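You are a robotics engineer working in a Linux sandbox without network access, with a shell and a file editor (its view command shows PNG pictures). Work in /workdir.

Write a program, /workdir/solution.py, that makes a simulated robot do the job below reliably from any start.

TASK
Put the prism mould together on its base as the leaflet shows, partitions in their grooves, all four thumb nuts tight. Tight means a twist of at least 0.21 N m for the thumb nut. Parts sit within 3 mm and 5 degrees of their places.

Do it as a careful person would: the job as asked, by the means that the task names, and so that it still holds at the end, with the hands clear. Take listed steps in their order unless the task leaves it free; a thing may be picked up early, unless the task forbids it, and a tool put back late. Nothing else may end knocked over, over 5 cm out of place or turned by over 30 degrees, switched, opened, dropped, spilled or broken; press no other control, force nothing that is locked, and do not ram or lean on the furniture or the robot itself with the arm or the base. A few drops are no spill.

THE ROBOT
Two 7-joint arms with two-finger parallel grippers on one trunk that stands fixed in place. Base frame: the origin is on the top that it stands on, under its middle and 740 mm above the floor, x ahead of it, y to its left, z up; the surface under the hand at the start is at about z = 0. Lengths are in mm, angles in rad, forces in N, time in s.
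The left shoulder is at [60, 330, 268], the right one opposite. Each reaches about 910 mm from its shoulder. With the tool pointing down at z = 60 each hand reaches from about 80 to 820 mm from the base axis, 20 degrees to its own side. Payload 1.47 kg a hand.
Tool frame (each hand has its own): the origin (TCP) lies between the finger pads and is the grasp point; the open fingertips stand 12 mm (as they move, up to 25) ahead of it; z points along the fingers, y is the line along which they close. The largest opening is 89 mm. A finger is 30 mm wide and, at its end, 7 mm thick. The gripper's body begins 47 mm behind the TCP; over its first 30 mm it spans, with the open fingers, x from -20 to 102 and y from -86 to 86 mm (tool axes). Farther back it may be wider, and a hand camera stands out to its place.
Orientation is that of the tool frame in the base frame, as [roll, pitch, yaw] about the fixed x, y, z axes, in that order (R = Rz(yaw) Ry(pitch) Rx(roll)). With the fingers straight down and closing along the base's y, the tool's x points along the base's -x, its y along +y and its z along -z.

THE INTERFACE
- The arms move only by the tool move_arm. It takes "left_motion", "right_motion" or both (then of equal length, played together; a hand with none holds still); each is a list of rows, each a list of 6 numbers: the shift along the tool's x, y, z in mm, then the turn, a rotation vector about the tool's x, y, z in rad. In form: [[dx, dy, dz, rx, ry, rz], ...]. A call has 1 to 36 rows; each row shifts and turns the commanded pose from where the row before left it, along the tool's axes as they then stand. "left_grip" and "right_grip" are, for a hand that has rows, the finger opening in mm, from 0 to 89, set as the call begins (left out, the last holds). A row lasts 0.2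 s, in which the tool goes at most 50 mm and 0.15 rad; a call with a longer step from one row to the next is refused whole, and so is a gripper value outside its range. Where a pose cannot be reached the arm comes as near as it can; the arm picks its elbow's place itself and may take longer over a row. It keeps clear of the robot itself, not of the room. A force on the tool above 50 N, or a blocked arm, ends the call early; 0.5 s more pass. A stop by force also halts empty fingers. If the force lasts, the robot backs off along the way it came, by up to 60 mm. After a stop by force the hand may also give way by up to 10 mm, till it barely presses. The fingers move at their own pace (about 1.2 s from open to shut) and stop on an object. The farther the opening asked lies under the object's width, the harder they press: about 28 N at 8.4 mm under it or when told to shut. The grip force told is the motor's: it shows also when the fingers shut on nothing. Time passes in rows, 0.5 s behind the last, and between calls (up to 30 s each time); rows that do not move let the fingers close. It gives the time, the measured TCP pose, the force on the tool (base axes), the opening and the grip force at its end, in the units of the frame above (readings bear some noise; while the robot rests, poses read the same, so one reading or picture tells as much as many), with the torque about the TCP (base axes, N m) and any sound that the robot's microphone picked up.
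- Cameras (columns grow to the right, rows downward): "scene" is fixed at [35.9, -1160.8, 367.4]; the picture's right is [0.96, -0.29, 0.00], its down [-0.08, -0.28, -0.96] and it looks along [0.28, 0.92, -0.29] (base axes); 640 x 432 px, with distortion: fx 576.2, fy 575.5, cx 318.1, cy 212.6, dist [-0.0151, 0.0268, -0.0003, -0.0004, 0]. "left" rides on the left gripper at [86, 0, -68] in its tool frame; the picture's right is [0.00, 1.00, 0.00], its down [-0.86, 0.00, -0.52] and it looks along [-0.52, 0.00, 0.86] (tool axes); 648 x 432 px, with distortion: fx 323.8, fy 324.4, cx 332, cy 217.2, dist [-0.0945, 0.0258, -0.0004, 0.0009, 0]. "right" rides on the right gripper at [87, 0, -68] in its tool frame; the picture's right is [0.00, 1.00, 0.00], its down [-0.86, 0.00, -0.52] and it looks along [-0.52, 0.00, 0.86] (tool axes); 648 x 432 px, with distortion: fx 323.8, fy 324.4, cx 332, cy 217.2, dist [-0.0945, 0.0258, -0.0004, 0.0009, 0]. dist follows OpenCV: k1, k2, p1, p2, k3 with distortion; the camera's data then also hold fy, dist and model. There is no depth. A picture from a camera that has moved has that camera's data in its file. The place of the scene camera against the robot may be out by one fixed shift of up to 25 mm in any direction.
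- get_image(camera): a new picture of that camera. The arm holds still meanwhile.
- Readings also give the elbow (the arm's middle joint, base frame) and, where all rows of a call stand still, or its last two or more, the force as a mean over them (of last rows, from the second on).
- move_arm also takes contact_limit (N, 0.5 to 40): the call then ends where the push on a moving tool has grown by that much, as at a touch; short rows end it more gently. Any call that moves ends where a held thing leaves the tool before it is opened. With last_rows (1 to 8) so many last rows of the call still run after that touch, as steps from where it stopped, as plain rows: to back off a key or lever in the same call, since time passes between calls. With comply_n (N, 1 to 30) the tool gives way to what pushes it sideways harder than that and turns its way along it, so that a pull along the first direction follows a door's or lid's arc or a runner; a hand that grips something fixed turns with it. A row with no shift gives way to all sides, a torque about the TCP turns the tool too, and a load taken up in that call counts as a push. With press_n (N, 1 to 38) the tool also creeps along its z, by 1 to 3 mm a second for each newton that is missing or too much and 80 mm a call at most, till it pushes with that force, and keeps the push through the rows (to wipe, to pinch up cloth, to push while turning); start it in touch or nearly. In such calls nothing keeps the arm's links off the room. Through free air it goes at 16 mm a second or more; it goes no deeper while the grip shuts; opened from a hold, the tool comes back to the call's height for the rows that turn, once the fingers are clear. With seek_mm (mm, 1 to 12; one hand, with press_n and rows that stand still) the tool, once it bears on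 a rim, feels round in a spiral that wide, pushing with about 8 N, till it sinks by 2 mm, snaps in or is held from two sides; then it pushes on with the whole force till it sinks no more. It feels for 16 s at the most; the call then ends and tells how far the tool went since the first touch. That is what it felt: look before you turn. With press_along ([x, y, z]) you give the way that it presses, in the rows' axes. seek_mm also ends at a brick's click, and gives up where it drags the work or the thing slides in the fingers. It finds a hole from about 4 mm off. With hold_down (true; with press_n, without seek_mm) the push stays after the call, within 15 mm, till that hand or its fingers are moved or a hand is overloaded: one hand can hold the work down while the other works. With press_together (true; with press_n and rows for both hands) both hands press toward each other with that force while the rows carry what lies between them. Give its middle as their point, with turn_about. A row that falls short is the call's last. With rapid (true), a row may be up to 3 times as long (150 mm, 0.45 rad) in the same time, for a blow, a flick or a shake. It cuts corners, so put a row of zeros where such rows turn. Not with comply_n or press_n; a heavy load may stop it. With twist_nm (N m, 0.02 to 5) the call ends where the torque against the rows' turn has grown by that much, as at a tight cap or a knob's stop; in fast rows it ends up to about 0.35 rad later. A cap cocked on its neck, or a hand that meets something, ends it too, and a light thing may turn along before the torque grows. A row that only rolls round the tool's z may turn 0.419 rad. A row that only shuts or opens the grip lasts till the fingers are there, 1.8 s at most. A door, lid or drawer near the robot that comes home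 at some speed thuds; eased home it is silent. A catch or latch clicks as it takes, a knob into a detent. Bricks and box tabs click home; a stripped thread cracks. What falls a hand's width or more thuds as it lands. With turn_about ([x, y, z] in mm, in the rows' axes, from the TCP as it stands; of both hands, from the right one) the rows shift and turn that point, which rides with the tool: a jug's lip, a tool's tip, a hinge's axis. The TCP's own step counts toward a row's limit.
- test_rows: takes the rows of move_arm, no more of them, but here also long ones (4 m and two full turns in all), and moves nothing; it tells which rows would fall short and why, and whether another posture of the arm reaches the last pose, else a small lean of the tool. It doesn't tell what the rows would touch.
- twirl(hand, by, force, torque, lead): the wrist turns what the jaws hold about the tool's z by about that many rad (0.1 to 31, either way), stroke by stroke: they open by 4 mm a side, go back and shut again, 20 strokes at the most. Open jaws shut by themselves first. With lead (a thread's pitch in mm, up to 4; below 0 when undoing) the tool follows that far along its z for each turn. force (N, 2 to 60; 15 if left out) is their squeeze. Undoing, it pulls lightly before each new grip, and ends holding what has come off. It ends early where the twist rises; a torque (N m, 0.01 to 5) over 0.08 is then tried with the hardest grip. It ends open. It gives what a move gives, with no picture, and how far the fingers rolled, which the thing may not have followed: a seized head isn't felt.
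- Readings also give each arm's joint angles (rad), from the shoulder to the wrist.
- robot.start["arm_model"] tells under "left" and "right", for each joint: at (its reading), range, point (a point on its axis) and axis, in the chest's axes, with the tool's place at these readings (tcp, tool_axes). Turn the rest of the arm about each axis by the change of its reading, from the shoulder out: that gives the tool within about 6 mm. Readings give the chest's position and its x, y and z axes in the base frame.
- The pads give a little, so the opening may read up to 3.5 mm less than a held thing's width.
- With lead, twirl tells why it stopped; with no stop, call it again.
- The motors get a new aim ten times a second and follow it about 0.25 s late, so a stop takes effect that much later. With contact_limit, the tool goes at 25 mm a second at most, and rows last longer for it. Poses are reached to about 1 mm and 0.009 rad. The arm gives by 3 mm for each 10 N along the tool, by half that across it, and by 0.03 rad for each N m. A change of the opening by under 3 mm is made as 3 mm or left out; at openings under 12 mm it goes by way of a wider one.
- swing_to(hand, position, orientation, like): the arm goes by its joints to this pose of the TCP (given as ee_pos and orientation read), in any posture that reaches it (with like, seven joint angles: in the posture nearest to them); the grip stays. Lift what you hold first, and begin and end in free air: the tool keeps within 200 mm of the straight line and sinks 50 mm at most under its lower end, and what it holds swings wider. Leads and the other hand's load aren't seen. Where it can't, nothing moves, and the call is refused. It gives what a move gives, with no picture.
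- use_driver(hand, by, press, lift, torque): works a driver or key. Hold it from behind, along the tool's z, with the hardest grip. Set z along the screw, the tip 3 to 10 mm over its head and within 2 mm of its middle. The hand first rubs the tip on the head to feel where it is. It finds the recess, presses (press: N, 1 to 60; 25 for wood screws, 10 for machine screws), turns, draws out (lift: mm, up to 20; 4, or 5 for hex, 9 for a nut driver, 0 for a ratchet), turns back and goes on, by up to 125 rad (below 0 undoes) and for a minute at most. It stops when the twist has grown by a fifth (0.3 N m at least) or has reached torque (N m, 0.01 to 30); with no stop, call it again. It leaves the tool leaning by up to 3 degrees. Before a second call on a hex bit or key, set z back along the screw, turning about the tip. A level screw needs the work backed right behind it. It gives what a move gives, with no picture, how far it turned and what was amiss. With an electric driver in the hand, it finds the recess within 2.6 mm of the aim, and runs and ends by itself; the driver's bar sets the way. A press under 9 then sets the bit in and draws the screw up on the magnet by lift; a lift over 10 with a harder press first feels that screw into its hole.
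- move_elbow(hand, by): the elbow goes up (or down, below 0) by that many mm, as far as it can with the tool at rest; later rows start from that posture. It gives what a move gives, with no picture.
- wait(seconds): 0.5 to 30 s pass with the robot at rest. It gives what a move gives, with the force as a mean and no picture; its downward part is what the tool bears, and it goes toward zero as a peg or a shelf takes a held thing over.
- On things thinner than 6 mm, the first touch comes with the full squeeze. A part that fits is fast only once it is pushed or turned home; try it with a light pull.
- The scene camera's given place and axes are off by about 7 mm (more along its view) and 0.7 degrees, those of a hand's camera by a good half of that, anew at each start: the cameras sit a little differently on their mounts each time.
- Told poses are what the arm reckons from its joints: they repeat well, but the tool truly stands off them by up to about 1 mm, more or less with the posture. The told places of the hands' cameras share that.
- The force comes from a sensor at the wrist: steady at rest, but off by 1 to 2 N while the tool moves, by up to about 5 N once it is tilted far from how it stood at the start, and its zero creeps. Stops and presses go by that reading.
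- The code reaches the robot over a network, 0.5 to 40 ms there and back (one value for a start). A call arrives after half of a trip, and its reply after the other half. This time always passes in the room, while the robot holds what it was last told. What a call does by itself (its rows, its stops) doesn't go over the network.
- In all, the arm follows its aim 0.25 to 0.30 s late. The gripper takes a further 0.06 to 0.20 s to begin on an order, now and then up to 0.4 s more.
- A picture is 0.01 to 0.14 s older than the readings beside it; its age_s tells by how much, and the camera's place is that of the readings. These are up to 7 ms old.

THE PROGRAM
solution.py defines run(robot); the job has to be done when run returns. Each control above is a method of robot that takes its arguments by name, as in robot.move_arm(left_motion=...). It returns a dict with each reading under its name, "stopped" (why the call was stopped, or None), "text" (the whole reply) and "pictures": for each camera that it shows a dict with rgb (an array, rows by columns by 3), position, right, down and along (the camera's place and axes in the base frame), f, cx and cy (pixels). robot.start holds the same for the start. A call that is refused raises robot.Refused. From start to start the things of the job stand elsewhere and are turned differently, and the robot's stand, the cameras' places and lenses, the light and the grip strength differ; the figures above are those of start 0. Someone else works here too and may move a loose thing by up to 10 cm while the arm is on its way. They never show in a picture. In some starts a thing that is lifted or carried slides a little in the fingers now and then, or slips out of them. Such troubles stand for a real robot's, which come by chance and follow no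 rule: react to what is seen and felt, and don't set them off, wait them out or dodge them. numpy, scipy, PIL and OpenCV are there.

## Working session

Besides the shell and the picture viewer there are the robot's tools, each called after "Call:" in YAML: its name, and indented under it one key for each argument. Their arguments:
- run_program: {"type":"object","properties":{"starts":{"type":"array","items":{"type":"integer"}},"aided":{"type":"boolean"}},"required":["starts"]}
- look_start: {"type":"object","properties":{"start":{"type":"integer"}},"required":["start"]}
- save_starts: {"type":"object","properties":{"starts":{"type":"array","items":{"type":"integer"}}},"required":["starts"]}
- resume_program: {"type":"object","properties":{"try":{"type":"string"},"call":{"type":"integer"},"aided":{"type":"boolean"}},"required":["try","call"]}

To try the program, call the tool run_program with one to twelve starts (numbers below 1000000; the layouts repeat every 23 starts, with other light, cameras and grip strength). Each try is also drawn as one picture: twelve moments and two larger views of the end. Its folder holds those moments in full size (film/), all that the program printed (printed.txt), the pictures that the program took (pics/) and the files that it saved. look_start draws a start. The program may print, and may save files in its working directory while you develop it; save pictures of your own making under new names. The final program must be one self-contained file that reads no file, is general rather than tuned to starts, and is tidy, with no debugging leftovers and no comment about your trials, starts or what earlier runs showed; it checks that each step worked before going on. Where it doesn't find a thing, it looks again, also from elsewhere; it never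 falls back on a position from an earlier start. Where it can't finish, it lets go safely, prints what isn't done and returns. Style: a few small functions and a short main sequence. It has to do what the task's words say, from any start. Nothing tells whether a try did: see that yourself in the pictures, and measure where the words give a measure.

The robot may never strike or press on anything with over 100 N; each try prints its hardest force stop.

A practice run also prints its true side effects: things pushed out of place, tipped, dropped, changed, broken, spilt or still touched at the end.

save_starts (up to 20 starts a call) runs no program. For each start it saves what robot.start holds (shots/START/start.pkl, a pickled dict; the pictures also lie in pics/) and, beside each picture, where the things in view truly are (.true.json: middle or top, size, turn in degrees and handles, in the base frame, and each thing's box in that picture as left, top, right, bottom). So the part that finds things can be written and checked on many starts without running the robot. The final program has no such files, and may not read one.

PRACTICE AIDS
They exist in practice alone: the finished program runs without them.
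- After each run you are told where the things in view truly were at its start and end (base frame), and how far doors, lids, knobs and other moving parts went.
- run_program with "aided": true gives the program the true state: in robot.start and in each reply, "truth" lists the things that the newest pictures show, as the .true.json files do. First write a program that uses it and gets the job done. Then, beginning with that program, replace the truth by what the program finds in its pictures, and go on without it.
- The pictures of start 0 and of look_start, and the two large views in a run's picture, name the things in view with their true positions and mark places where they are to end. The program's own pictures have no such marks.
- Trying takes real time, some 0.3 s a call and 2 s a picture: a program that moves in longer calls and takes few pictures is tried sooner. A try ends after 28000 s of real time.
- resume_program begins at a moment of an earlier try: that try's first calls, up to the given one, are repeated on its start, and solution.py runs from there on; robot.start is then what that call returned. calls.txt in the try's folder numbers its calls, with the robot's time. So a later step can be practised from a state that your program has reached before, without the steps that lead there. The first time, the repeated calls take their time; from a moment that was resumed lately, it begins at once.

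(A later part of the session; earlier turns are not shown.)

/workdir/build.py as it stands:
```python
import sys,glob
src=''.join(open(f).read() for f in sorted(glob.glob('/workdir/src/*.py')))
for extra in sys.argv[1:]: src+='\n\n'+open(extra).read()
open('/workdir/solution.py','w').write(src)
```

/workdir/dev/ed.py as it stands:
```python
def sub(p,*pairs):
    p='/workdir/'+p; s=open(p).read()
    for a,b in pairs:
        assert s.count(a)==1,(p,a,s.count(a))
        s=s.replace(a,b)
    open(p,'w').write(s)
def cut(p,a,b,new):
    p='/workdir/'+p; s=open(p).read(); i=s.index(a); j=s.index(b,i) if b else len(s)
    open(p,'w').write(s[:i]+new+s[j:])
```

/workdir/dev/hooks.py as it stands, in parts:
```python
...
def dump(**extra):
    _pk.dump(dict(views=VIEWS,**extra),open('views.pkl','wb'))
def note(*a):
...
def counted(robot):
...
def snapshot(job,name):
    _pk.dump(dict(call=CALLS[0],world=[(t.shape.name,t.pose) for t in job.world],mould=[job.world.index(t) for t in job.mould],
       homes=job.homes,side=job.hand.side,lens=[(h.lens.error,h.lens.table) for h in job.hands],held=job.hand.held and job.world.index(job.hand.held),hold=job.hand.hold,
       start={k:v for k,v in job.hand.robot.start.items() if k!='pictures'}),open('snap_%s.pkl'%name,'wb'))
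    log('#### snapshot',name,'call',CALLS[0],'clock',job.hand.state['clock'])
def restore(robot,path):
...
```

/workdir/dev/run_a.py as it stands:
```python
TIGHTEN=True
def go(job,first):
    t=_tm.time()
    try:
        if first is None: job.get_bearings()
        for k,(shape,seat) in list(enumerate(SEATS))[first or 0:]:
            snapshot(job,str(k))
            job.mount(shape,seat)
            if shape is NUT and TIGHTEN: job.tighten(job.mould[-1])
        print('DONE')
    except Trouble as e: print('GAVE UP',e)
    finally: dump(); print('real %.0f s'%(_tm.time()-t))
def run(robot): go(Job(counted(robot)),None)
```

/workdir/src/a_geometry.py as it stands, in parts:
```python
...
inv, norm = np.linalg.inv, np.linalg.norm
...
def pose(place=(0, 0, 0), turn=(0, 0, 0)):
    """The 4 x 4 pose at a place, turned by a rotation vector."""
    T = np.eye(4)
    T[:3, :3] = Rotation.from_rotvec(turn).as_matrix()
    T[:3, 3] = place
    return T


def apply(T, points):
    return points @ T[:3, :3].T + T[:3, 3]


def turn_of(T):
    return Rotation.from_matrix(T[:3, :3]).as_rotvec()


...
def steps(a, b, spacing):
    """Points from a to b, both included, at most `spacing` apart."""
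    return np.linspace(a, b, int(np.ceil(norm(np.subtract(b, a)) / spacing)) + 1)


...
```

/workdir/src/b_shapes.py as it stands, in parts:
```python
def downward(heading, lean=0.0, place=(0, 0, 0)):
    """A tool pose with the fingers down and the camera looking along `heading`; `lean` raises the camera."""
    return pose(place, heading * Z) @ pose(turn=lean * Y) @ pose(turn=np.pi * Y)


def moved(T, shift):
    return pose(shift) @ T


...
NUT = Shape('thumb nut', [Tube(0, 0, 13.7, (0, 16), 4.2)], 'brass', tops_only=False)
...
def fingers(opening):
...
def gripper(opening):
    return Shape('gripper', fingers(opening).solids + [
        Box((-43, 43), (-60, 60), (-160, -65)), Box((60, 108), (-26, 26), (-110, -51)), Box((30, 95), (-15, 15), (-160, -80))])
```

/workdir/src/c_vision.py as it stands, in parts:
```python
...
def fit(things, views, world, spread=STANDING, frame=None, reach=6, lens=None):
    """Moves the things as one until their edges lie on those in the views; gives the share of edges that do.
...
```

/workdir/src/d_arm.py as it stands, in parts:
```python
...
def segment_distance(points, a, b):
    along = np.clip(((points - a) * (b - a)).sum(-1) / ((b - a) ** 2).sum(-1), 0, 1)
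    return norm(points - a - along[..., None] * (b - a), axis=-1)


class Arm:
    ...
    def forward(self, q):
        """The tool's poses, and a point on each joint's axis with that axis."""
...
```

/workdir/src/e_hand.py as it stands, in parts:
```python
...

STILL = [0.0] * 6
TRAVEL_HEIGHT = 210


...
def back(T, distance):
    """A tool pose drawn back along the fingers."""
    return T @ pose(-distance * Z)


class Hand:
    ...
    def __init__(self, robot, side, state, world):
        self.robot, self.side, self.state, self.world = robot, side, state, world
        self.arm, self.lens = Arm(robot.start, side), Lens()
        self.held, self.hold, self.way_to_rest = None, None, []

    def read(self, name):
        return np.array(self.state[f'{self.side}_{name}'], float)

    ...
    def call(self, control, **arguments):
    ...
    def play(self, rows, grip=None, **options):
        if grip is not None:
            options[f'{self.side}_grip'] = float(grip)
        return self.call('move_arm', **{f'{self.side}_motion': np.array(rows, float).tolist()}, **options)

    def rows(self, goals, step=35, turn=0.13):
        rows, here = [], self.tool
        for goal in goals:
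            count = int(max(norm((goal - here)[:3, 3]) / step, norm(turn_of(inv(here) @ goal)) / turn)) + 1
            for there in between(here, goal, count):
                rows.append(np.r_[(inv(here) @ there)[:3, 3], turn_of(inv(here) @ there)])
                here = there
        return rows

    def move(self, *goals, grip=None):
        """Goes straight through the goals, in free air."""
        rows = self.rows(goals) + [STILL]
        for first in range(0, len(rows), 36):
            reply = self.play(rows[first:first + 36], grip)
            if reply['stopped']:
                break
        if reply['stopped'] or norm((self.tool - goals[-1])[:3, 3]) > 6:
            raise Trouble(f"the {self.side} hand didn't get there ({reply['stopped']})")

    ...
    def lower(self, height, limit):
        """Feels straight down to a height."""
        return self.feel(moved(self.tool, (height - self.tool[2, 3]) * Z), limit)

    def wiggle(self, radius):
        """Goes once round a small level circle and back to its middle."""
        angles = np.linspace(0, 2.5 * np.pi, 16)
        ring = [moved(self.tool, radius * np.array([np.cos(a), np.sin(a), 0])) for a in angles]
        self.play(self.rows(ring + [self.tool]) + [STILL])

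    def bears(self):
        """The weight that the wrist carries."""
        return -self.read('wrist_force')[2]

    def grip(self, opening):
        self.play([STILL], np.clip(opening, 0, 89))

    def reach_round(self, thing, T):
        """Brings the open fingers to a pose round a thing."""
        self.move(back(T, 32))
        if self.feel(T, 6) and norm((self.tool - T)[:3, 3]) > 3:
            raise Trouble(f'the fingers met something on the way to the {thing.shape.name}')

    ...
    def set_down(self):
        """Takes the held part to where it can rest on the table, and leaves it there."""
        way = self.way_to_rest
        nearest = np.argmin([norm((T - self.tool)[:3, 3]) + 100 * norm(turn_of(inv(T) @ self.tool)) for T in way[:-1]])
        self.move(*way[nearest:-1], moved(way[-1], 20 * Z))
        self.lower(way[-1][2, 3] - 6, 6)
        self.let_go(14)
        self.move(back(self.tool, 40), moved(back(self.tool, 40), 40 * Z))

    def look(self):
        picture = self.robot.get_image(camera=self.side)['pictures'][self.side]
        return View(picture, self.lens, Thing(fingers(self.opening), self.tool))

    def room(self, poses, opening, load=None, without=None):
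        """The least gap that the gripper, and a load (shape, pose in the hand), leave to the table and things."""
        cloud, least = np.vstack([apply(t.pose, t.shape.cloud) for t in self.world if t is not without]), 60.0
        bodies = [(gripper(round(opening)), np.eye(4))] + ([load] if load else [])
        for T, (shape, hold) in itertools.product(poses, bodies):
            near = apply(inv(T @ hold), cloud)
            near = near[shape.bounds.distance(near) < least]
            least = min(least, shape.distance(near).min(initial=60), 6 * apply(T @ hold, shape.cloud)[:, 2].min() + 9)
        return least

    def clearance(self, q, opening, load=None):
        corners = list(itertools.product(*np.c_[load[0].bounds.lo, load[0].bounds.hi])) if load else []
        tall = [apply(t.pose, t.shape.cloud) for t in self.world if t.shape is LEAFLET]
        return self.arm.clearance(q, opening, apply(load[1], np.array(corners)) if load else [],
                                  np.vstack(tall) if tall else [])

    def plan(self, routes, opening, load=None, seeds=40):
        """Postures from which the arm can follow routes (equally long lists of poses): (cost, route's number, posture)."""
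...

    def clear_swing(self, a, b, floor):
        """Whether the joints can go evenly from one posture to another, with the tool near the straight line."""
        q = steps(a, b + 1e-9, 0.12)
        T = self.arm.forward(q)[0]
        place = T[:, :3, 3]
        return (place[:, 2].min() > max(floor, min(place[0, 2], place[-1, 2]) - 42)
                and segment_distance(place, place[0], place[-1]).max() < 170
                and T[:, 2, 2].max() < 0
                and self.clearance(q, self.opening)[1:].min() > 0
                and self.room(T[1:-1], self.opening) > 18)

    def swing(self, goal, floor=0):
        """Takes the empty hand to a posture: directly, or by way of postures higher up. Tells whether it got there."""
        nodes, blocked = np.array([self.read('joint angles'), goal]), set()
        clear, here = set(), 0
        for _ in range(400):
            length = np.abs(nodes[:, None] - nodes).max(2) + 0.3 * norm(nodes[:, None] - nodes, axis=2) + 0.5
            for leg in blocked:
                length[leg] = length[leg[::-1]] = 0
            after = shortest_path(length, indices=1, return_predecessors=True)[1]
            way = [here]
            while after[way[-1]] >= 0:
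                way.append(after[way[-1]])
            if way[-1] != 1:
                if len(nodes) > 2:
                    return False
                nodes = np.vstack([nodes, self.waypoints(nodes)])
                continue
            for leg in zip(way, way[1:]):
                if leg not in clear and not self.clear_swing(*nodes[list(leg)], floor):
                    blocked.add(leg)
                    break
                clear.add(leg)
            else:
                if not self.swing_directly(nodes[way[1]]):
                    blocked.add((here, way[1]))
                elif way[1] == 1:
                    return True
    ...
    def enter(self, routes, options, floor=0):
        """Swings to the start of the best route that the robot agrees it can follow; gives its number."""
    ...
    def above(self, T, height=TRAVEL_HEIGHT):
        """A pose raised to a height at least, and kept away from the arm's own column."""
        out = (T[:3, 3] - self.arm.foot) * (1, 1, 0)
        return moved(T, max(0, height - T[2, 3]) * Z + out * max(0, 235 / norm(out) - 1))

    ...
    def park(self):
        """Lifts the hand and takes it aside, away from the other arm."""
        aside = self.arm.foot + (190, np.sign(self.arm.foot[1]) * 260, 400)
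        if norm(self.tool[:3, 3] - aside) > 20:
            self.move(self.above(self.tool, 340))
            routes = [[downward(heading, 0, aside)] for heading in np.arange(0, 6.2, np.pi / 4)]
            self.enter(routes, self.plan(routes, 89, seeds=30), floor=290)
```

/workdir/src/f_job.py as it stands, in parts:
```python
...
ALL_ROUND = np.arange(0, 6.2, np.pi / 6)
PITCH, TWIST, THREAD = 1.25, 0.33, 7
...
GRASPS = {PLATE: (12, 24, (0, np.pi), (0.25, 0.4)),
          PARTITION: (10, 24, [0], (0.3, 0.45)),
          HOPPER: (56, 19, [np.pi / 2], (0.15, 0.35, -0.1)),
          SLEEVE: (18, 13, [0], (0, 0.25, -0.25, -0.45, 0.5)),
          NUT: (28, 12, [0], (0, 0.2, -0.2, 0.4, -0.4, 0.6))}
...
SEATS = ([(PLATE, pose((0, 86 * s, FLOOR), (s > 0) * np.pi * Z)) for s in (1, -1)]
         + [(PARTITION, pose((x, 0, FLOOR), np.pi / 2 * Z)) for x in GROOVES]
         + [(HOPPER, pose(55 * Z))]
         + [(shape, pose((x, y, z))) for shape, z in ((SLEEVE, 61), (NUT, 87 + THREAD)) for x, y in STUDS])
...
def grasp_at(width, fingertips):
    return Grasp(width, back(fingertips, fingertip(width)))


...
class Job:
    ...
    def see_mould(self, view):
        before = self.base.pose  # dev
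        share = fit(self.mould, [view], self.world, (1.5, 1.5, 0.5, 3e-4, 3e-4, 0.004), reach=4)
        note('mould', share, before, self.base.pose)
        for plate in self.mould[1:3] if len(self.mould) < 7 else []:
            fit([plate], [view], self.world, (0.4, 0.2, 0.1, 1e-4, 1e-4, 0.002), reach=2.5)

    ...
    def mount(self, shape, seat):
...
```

View /workdir/v/a.png

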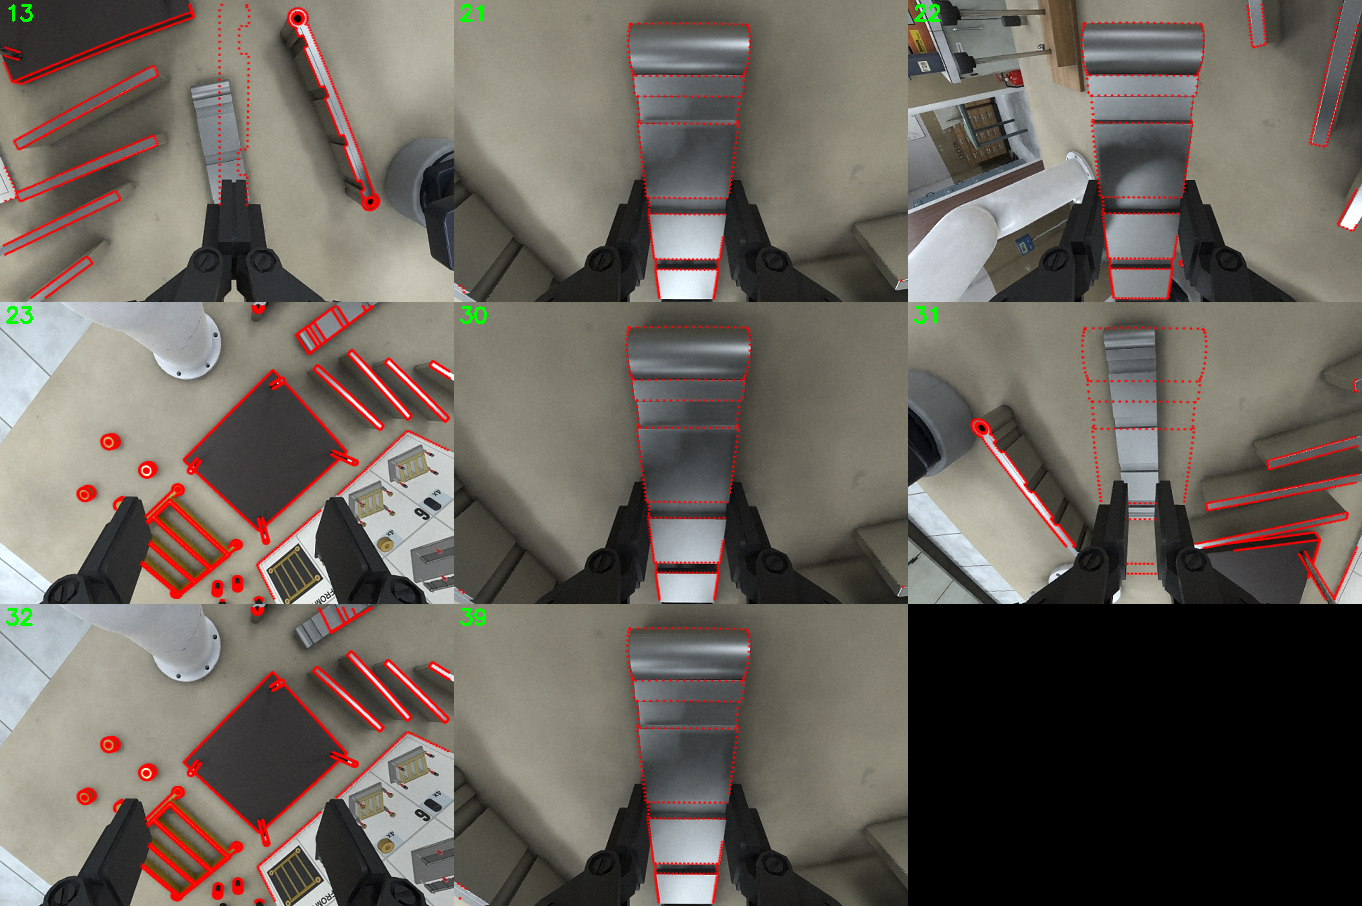

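```bash
cd /workdir && cp -r src old/src_024 && python3 - <<'E'
exec(open('dev/ed.py').read())
sub('src/e_hand.py',
('''STILL = [0.0] * 6
TRAVEL_HEIGHT = 210
''','''class OutOfReach(Trouble):
    """There is no way to take a part where it rests."""


STILL = [0.0] * 6
TRAVEL_HEIGHT, FREE_HEIGHT = 210, 300
'''),
("self.held, self.hold, self.way_to_rest = None, None, []","self.held, self.hold, self.way_to_rest, self.beside = None, None, [], []"),
("def rows(self, goals, step=35, turn=0.13):","def rows(self, goals, step, turn=0.13):"),
('''        """Goes straight through the goals, in free air."""
        rows = self.rows(goals) + [STILL]''','''        """Goes straight through the goals, in free air; gently with a part in the fingers."""
        rows = (self.rows(goals, 16, 0.1) if self.held else self.rows(goals, 35)) + [STILL]'''),
("self.play(self.rows(ring + [self.tool]) + [STILL])","self.play(self.rows(ring + [self.tool], 5) + [STILL])"),
('''        cloud, least = np.vstack([apply(t.pose, t.shape.cloud) for t in self.world if t is not without]), 60.0
''','''        things = [t for t in self.world if t is not without] + ([] if load else self.beside)
        cloud, least = np.vstack([apply(t.pose, t.shape.cloud) for t in things]), 60.0
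'''),
('''        self.lower(way[-1][2, 3] - 6, 6)
''','''        self.lower(way[-1][2, 3] - 6, 6)
'''),
("if leg not in clear and not self.clear_swing(*nodes[list(leg)], floor):","if leg not in clear and not self.clear_swing(*nodes[list(leg)], lane, floor):"),
('''        clear, here = set(), 0
''','''        clear, here, lane = set(), 0, self.arm.forward(nodes + [[0], [1e-6]])[0][:, :2, 3]
'''),
("floor=290)","floor=FREE_HEIGHT - 10)"),
('''    def bears(self):''','''    def roll(self, angle, step, twist):
        """Rolls about the fingers' axis until a twist stops it; gives the angle rolled and the twist met."""
        before, moment = self.tool, self.read('moment')
        self.play([[0, 0, 0, 0, 0, step]] * round(angle / step) + [STILL], twist_nm=twist)
        return turn_of(inv(before) @ self.tool)[2], (moment - self.read('moment')) @ before[:3, 2]

    def bears(self):'''),
)
cut('src/e_hand.py',"    def clear_swing(","    def swing(",'''    def clear_swing(self, a, b, lane, floor):
        """Whether the joints can go evenly from one posture to another, with the hand high up or near a lane."""
        q = steps(a, b + 1e-9, 0.09)
        T = self.arm.forward(q)[0]
        place, body = T[:, :3, 3], np.vstack([apply(P, gripper(round(self.opening)).cloud[::5]) for P in T])
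        return (place[:, 2].min() > max(floor, min(place[0, 2], place[-1, 2]) - 42)
                and segment_distance(place, place[0], place[-1]).max() < 170
                and segment_distance(body[body[:, 2] < FREE_HEIGHT, :2], *lane).max(initial=0) < 180
                and T[:, 2, 2].max() < 0
                and self.clearance(q, self.opening)[1:].min() > 0
                and self.room(T[1:-1], self.opening) > 25)

''')
E
cat > dev/run_r.py <<'E'
def run(robot):
    job=restore(counted(robot),'/workdir/runs/024_start4/snap_12.pkl'); h=job.hand
    try:
        job.mount(NUT,SEATS[12][1]); snapshot(job,'n'); nut=job.mould[-1]
        hand, (width, depth, *_) = h, GRASPS[NUT]
        grips = [grasp_at(width, downward(heading, 0, nut.place + (NUT.height - depth) * Z)).pose for heading in ALL_ROUND]
        routes = [[hand.above(back(T, 80)), back(T, 60), T] + [T @ pose(turn=a * Z) for a in (0.9, 1.8, 2.7)] for T in grips]
        hand.grip(width + 8)
        route = routes[hand.enter(routes, hand.plan(routes, width + 14))]
        hand.move(route[1]); before = nut.pose; view = hand.look(); job.see_mould(view)
        fit([nut], [view], job.world, (1, 1, 0.3, 0.002, 0.002, 0.005), reach=4)
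        T = moved(route[2], nut.place - before[:3, 3])
        hand.reach_round(nut, T); tot=0; step=0.27
        for k in range(18):
            t=_tm.time(); hand.grip(0); f0=hand.read('wrist_force'); m0=hand.read('moment')
            a,tw=hand.roll(2.7,step,0.12 if step>.2 else 0.33); tot+=a
            note('stroke',a,tw,tot,hand.state['stopped'],f0,m0,hand.read('wrist_force'),hand.read('moment'),hand.opening,hand.read('joint angles'))
            if hand.state['stopped']:
                snapshot(job,'t')
                for j in range(6):
                    a,tw=hand.roll(0.09,0.03,1); note('  more',a,tw,hand.read('moment'))
                    if abs(hand.read('moment')[2])>0.42: break
                break
            hand.grip(width+8)
            hand.play([[0,0,0,0,0,-a/7]]*7)
            hand.move(back(T,-tot*PITCH/2/np.pi))
            note('  back',hand.tool,T,hand.state['clock'],_tm.time()-t)
        hand.grip(width+8); hand.move(moved(hand.tool, 60 * Z))
    finally: dump()
E
python3 build.py dev/hooks.py dev/run_a.py dev/run_r.py && python3 -c "import solution"; grep "snapshot 12" runs/024_start4/log.txt
```

```text
#### snapshot 12 call 336 clock 644.6
```

```bash
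cd /workdir && sed -i "s#024_start4/snap_12#024_start9/snap_11#; s#SEATS\[12\]#SEATS[11]#" dev/run_r.py && python3 build.py dev/hooks.py dev/run_a.py dev/run_r.py && grep "snapshot 11" runs/024_start9/log.txt
```

```text
#### snapshot 11 call 298 clock 426.4
```

Call:
resume_program:
  try: "runs/024_start9"
  call: 298

```text
start 9: the program ran to its end; ended at 598 s after 109 calls; force stops 0; side effects: none; picture: runs/025_start9/film.png
truly, at the start (base frame, mm): grooved end plate middle [204.0, -17.0, 20.0], turned -88.0 degrees; grooved end plate middle [253.0, -16.0, 20.0], turned 92.0 degrees; mould partition middle [376.0, 39.0, 20.0], turned -107.0 degrees; mould partition middle [388.0, -30.0, 20.0], turned -93.0 degrees; mould partition middle [324.0, -173.0, 20.0], turned -93.0 degrees; mould partition middle [364.0, -101.0, 20.0], turned -82.0 degrees; filling hopper middle [316.0, -569.0, 13.0], turned -89.0 degrees; spacer sleeve middle [440.0, -506.0, 13.0], turned -90.0 degrees; spacer sleeve middle [481.0, -603.0, 13.0], turned -112.0 degrees; spacer sleeve middle [592.0, -568.0, 13.0], turned -98.0 degrees; spacer sleeve middle [462.0, -558.0, 13.0], turned -77.0 degrees; thumb nut middle [131.0, -511.0, 8.0], turned -56.0 degrees; thumb nut middle [134.0, -566.0, 8.0], turned -77.0 degrees; thumb nut middle [84.0, -597.0, 8.0], turned -77.0 degrees; thumb nut middle [166.0, -642.0, 8.0], turned -57.0 degrees; leaflet middle [570.0, -300.0, 133.0], turned -91.0 degrees
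truly, at the end (base frame, mm): grooved end plate middle [224.0, -320.0, 35.0], turned -90.0 degrees; grooved end plate middle [396.0, -320.0, 35.0], turned 90.0 degrees; mould partition middle [311.0, -245.0, 35.0], turned -90.0 degrees; mould partition middle [311.0, -295.0, 35.0], turned -90.0 degrees; mould partition middle [311.0, -345.0, 35.0], turned -90.0 degrees; mould partition middle [310.0, -394.0, 35.0], turned -90.0 degrees; filling hopper middle [310.0, -321.0, 68.0], turned 90.0 degrees; spacer sleeve middle [223.0, -224.0, 74.0], turned -25.0 degrees; spacer sleeve middle [396.0, -417.0, 74.0], turned -82.0 degrees; spacer sleeve middle [223.0, -417.0, 74.0], turned -49.0 degrees; thumb nut middle [224.0, -224.0, 95.0], turned 24.0 degrees; thumb nut middle [134.0, -566.0, 8.0], turned -77.0 degrees; thumb nut middle [84.0, -597.0, 8.0], turned -77.0 degrees; thumb nut middle [166.0, -642.0, 8.0], turned -57.0 degrees; mould base middle [310.0, -320.0, 51.0], turned -90.0 degrees; leaflet middle [570.0, -300.0, 133.0], turned -91.0 degrees
```

```bash
cd /workdir && grep -v swing runs/025_start9/log.txt | cut -c1-230 | awk 'NR<=22 || NR>=34'
```

```text
[v-1 c302] trip thumb nut [ 131. -510.   -1.] [ 223. -224.   93.] lean -0.20 cost 18.41
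[v0 c304] hover 0.89 D[ 0.73  0.52 -0.1 ] r[ 0.  -0.1  0.4]
[v0 c307] gripped 28.10 27.8 [-0.5  0.2  0.3] D[ 0.88  0.35 -0.92] r[-3.5 -0.8 -0.3]
[v1 c308] held 0.76 D[-0.32  0.41  0.06] r[-3.5 -0.8 -0.3] 0.51 28.10
[v2 c312] held 0.68 D[-0.28  0.12  0.03] r[-0.   0.1  0. ] 0.63 28.10
[v2 c312] mould 0.68 D[ 0.02 -0.01  0.52] r[-0.3 -0.1 -0.2]
[v2 c314] aimed D[ 0.3  -0.04 -0.14] r[-0.8 -0.5 -0.5] [-0.2 -0.3 -0.7] [ 0.05 -0.03  0.  ]
[v2 c315] level 2.50 False D[0.46 0.02 0.6 ] r[-2.8  1.5 -0.6] 0.30 [-0.2 -0.3 -0.4] [ 0.06 -0.05  0.  ]
[v2 c316] level 5.50 False D[ 0.71 -0.19  0.55] r[-0.8  1.5 -0.6] 0.10 [ 0.4  0.6 -0.6] [ 0.07 -0.07  0.  ]
[v2 c317] felt [ 0.7   0.87 -0.4 ] [-0.1  0.   0.4] [ 0.12 -0.07  0.  ]
[v3 c321] mould 0.73 D[ 0.06 -0.16 -0.13] r[-0.1 -0.2  0.4]
[v3 c321] placed 0.82 D[1.11 0.42 0.06] r[-0. -0.  0.]
#### snapshot n call 322 clock 458.9
[v4 c330] mould 0.83 D[-0.83 -0.38 -0.28] r[-0.1 -0.2  1.6]
[v4 c334] stroke 2.69 0.00 2.69 None [-1.1  0.8  0.4] [ 0.03 -0.01  0.  ] [-0.7 -0.5  0.1] [ 0.01 -0.04  0.  ] 27.70 [ 1.35 -0.33 -0.62  2.65  2.87 -0.78 -0.02]
[v4 c337]   back D[-0.13  0.38 -0.18] r[ 5.6  2.  -6.6] 483.90 16.17
[v4 c339] stroke 2.69 -0.02 5.39 None [-0.6  0.2  0.2] [ 0.04 -0.06 -0.01] [0.  0.1 0. ] [ 0.01 -0.03 -0.03] 28.10 [ 1.36 -0.32 -0.64  2.64  2.88 -0.78 -0.03]
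[v4 c342]   back D[ 0.43  0.01 -0.49] r[ 1.6  0.  -5.6] 493.80 17.86
[v4 c344] stroke 2.71 -0.02 8.09 None [-2.4  1.8 -0.1] [-0.01 -0.06  0.02] [-2.5  2.8  0.4] [-0.02 -0.04  0.  ] 28.10 [ 1.35 -0.33 -0.62  2.65  2.87 -0.77 -0.01]
[v4 c347]   back D[ 0.25 -0.68 -1.69] r[-1.6 -2.  -1.6] 501.60 14.08
[v4 c349] stroke 2.70 0.01 10.79 None [-2.   2.1  0.2] [ 0.07 -0.02  0.01] [-2.2  3.   0. ] [ 0.01 -0.07  0.02] 27.70 [ 1.35 -0.33 -0.62  2.65  2.87 -0.77 -0.02]
[v4 c352]   back D[-0.08  0.3  -1.19] r[ 0.6 -2.  -5.6] 509.60 14.98
[v4 c382]   back D[ 0.49  0.49 -5.99] r[-3.6 -0.  -1.6] 559.50 17.48
[v4 c384] stroke 2.70 0.01 29.71 None [-0.2  0.5  0.3] [-0.01 -0.01  0.02] [-2.1  3.6  0.1] [-0.02 -0.23  0.03] 27.10 [ 1.34 -0.3  -0.63  2.65  2.88 -0.75 -0.04]
[v4 c387]   back D[-0.04 -0.15 -5.59] r[-0.4 -2.  -3.6] 567.50 16.51
[v4 c389] stroke 2.70 0.03 32.41 None [-2.   1.9  0.1] [ 0.06 -0.01  0.  ] [-0.2  3.4  0. ] [ 0.01 -0.19  0.03] 27.10 [ 1.33 -0.31 -0.62  2.65  2.88 -0.75 -0.04]
[v4 c392]   back D[ 0.03 -0.05 -6.29] r[-5.6 -7.  -3.6] 576.10 18.58
[v4 c394] stroke 2.71 -0.01 35.12 None [-1.3  1.5  0.2] [ 0.06 -0.03  0.  ] [-2.9 -0.6  0.1] [ 0.02 -0.05 -0.01] 27.10 [ 1.33 -0.31 -0.62  2.66  2.88 -0.75 -0.02]
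[v4 c397]   back D[ 0.85 -0.07 -7.49] r[ 3.6 -2.  -0.6] 583.90 16.43
[v4 c399] stroke 2.69 -0.03 37.81 stopped in row 11 (right hand): the torque grew by the amount asked; the commanded pose is now the measured one [-1.5  1.7  0.1] [ 0.1  -0.02  0.01] [-0.6 -0.2  0.1] [-0.01 -0.13 -0.02] 27.10 [ 1.
#### snapshot t call 399 clock 587.9
[v4 c400]   more 0.08 0.24 [0.07 0.01 0.22]
[v4 c401]   more 0.09 0.10 [0.08 0.02 0.32]
[v4 c402]   more 0.09 -0.13 [ 0.07 -0.07  0.19]
[v4 c403]   more 0.09 0.08 [ 0.06 -0.01  0.27]
[v4 c404]   more 0.09 -0.05 [ 0.03 -0.07  0.22]
[v4 c405]   more 0.09 0.01 [ 0.05 -0.02  0.23]
```

```bash
cd /workdir && cat > dev/run_r.py <<'E'
def run(robot):
    job=restore(counted(robot),'/workdir/runs/025_start9/snap_t.pkl'); hand=job.hand
    def sweep(n,step):
        out=[]
        for j in range(n):
            hand.play([[0,0,0,0,0,step]]); out.append('%.2f/%.1f'%(hand.read('moment')[2],hand.opening))
        print(step,hand.read('grip_force'),' '.join(out))
    def regrip():
        hand.grip(36); hand.play([[0,0,0,0,0,-.3]]*5); hand.grip(0)
    print(hand.read('moment'))
    regrip(); sweep(16,0.04)
    hand.grip(36); hand.play([[0,0,0,0,0,-.3]]*4)
    r=hand.call('twirl',hand=hand.side,by=2,force=15,torque=0.33); print(r['text'][:420])
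    hand.grip(0); sweep(8,0.04); hand.grip(36); hand.grip(0); sweep(16,-0.03)
    hand.grip(36); hand.move(moved(hand.tool, 60 * Z))
E
python3 build.py dev/hooks.py dev/run_a.py dev/run_r.py; head -3 runs/025_start9/calls.txt; tail -2 runs/025_start9/calls.txt
```

```text
1 1.1 s move_arm
2 2.7 s swing_to
3 4.4 s swing_to
406 596.9 s move_arm
407 598.0 s move_arm
```

Call:
resume_program:
  try: "runs/025_start9"
  call: 400

```text
start 9: the program ran to its end; ended at 648 s after 52 calls; force stops 0; side effects: none; picture: runs/026_start9/film.png
truly, at the start (base frame, mm): grooved end plate middle [204.0, -17.0, 20.0], turned -88.0 degrees; grooved end plate middle [253.0, -16.0, 20.0], turned 92.0 degrees; mould partition middle [376.0, 39.0, 20.0], turned -107.0 degrees; mould partition middle [388.0, -30.0, 20.0], turned -93.0 degrees; mould partition middle [324.0, -173.0, 20.0], turned -93.0 degrees; mould partition middle [364.0, -101.0, 20.0], turned -82.0 degrees; filling hopper middle [316.0, -569.0, 13.0], turned -89.0 degrees; spacer sleeve middle [440.0, -506.0, 13.0], turned -90.0 degrees; spacer sleeve middle [481.0, -603.0, 13.0], turned -112.0 degrees; spacer sleeve middle [592.0, -568.0, 13.0], turned -98.0 degrees; spacer sleeve middle [462.0, -558.0, 13.0], turned -77.0 degrees; thumb nut middle [131.0, -511.0, 8.0], turned -56.0 degrees; thumb nut middle [134.0, -566.0, 8.0], turned -77.0 degrees; thumb nut middle [84.0, -597.0, 8.0], turned -77.0 degrees; thumb nut middle [166.0, -642.0, 8.0], turned -57.0 degrees; leaflet middle [570.0, -300.0, 133.0], turned -91.0 degrees
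truly, at the end (base frame, mm): grooved end plate middle [224.0, -320.0, 35.0], turned -90.0 degrees; mould partition middle [311.0, -245.0, 35.0], turned -90.0 degrees; mould partition middle [311.0, -295.0, 35.0], turned -90.0 degrees; mould partition middle [311.0, -345.0, 35.0], turned -90.0 degrees; mould partition middle [310.0, -394.0, 35.0], turned -90.0 degrees; filling hopper middle [310.0, -321.0, 68.0], turned 90.0 degrees; spacer sleeve middle [223.0, -224.0, 74.0], turned -25.0 degrees; spacer sleeve middle [223.0, -417.0, 74.0], turned -49.0 degrees; thumb nut middle [224.0, -224.0, 95.0], turned 29.0 degrees; thumb nut middle [134.0, -566.0, 8.0], turned -77.0 degrees; thumb nut middle [84.0, -597.0, 8.0], turned -77.0 degrees; thumb nut middle [166.0, -642.0, 8.0], turned -57.0 degrees; mould base middle [310.0, -320.0, 51.0], turned -90.0 degrees; leaflet middle [570.0, -300.0, 133.0], turned -91.0 degrees; tie bolt middle [360.0, 343.0, 98.0], turned -90.0 degrees; tie bolt middle [420.0, 343.0, 98.0], turned -90.0 degrees
[0.13 0.   0.  ]
0.04 27.6 0.28/27.1 0.31/27.1 0.36/27.1 0.35/27.7 0.32/27.7 0.29/27.7 0.26/28.1 0.21/28.1 0.14/28.1 0.13/28.1 0.14/28.1 0.10/27.7 0.00/27.7 0.06/27.1 0.22/27.1 0.34/27.1
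clock: 620.0
left_ee_pos: [249.9, 589.7, 399.6]
left_orientation: [-3.141, -0.002, -1.571]
left_wrist_force: [0.2, 0.1, 0.7]
left_mean force: [0.02, 0.12, 0.7]
left_moment: [-0.01, 0.02, 0.0]
left_gripper_width: 88.8
left_grip_force: 0.1
left_joint angles: [-0.548, -0.517, -0.267, 2.007, -0.131, 1.635, -2.361]
left_elbow: [-33.2, 289.0, 548.1]
right_ee_pos: [224.8, -224.3, 113.4]
right_orientation: [-3.14, -0.002, -0
0.04 28.2 0.34/27.1 0.40/27.1 0.38/27.1 0.21/27.7 0.29/27.7 0.26/27.7 0.20/28.1 0.22/28.1
-0.03 27.9 -0.18/28.1 -0.13/28.1 -0.13/28.1 -0.16/27.7 -0.13/27.7 -0.07/27.7 -0.01/27.1 -0.03/27.1 -0.18/27.1 -0.32/26.7 -0.34/27.1 -0.34/27.1 -0.33/27.1 -0.25/27.1 -0.25/27.1 -0.24/27.1
```

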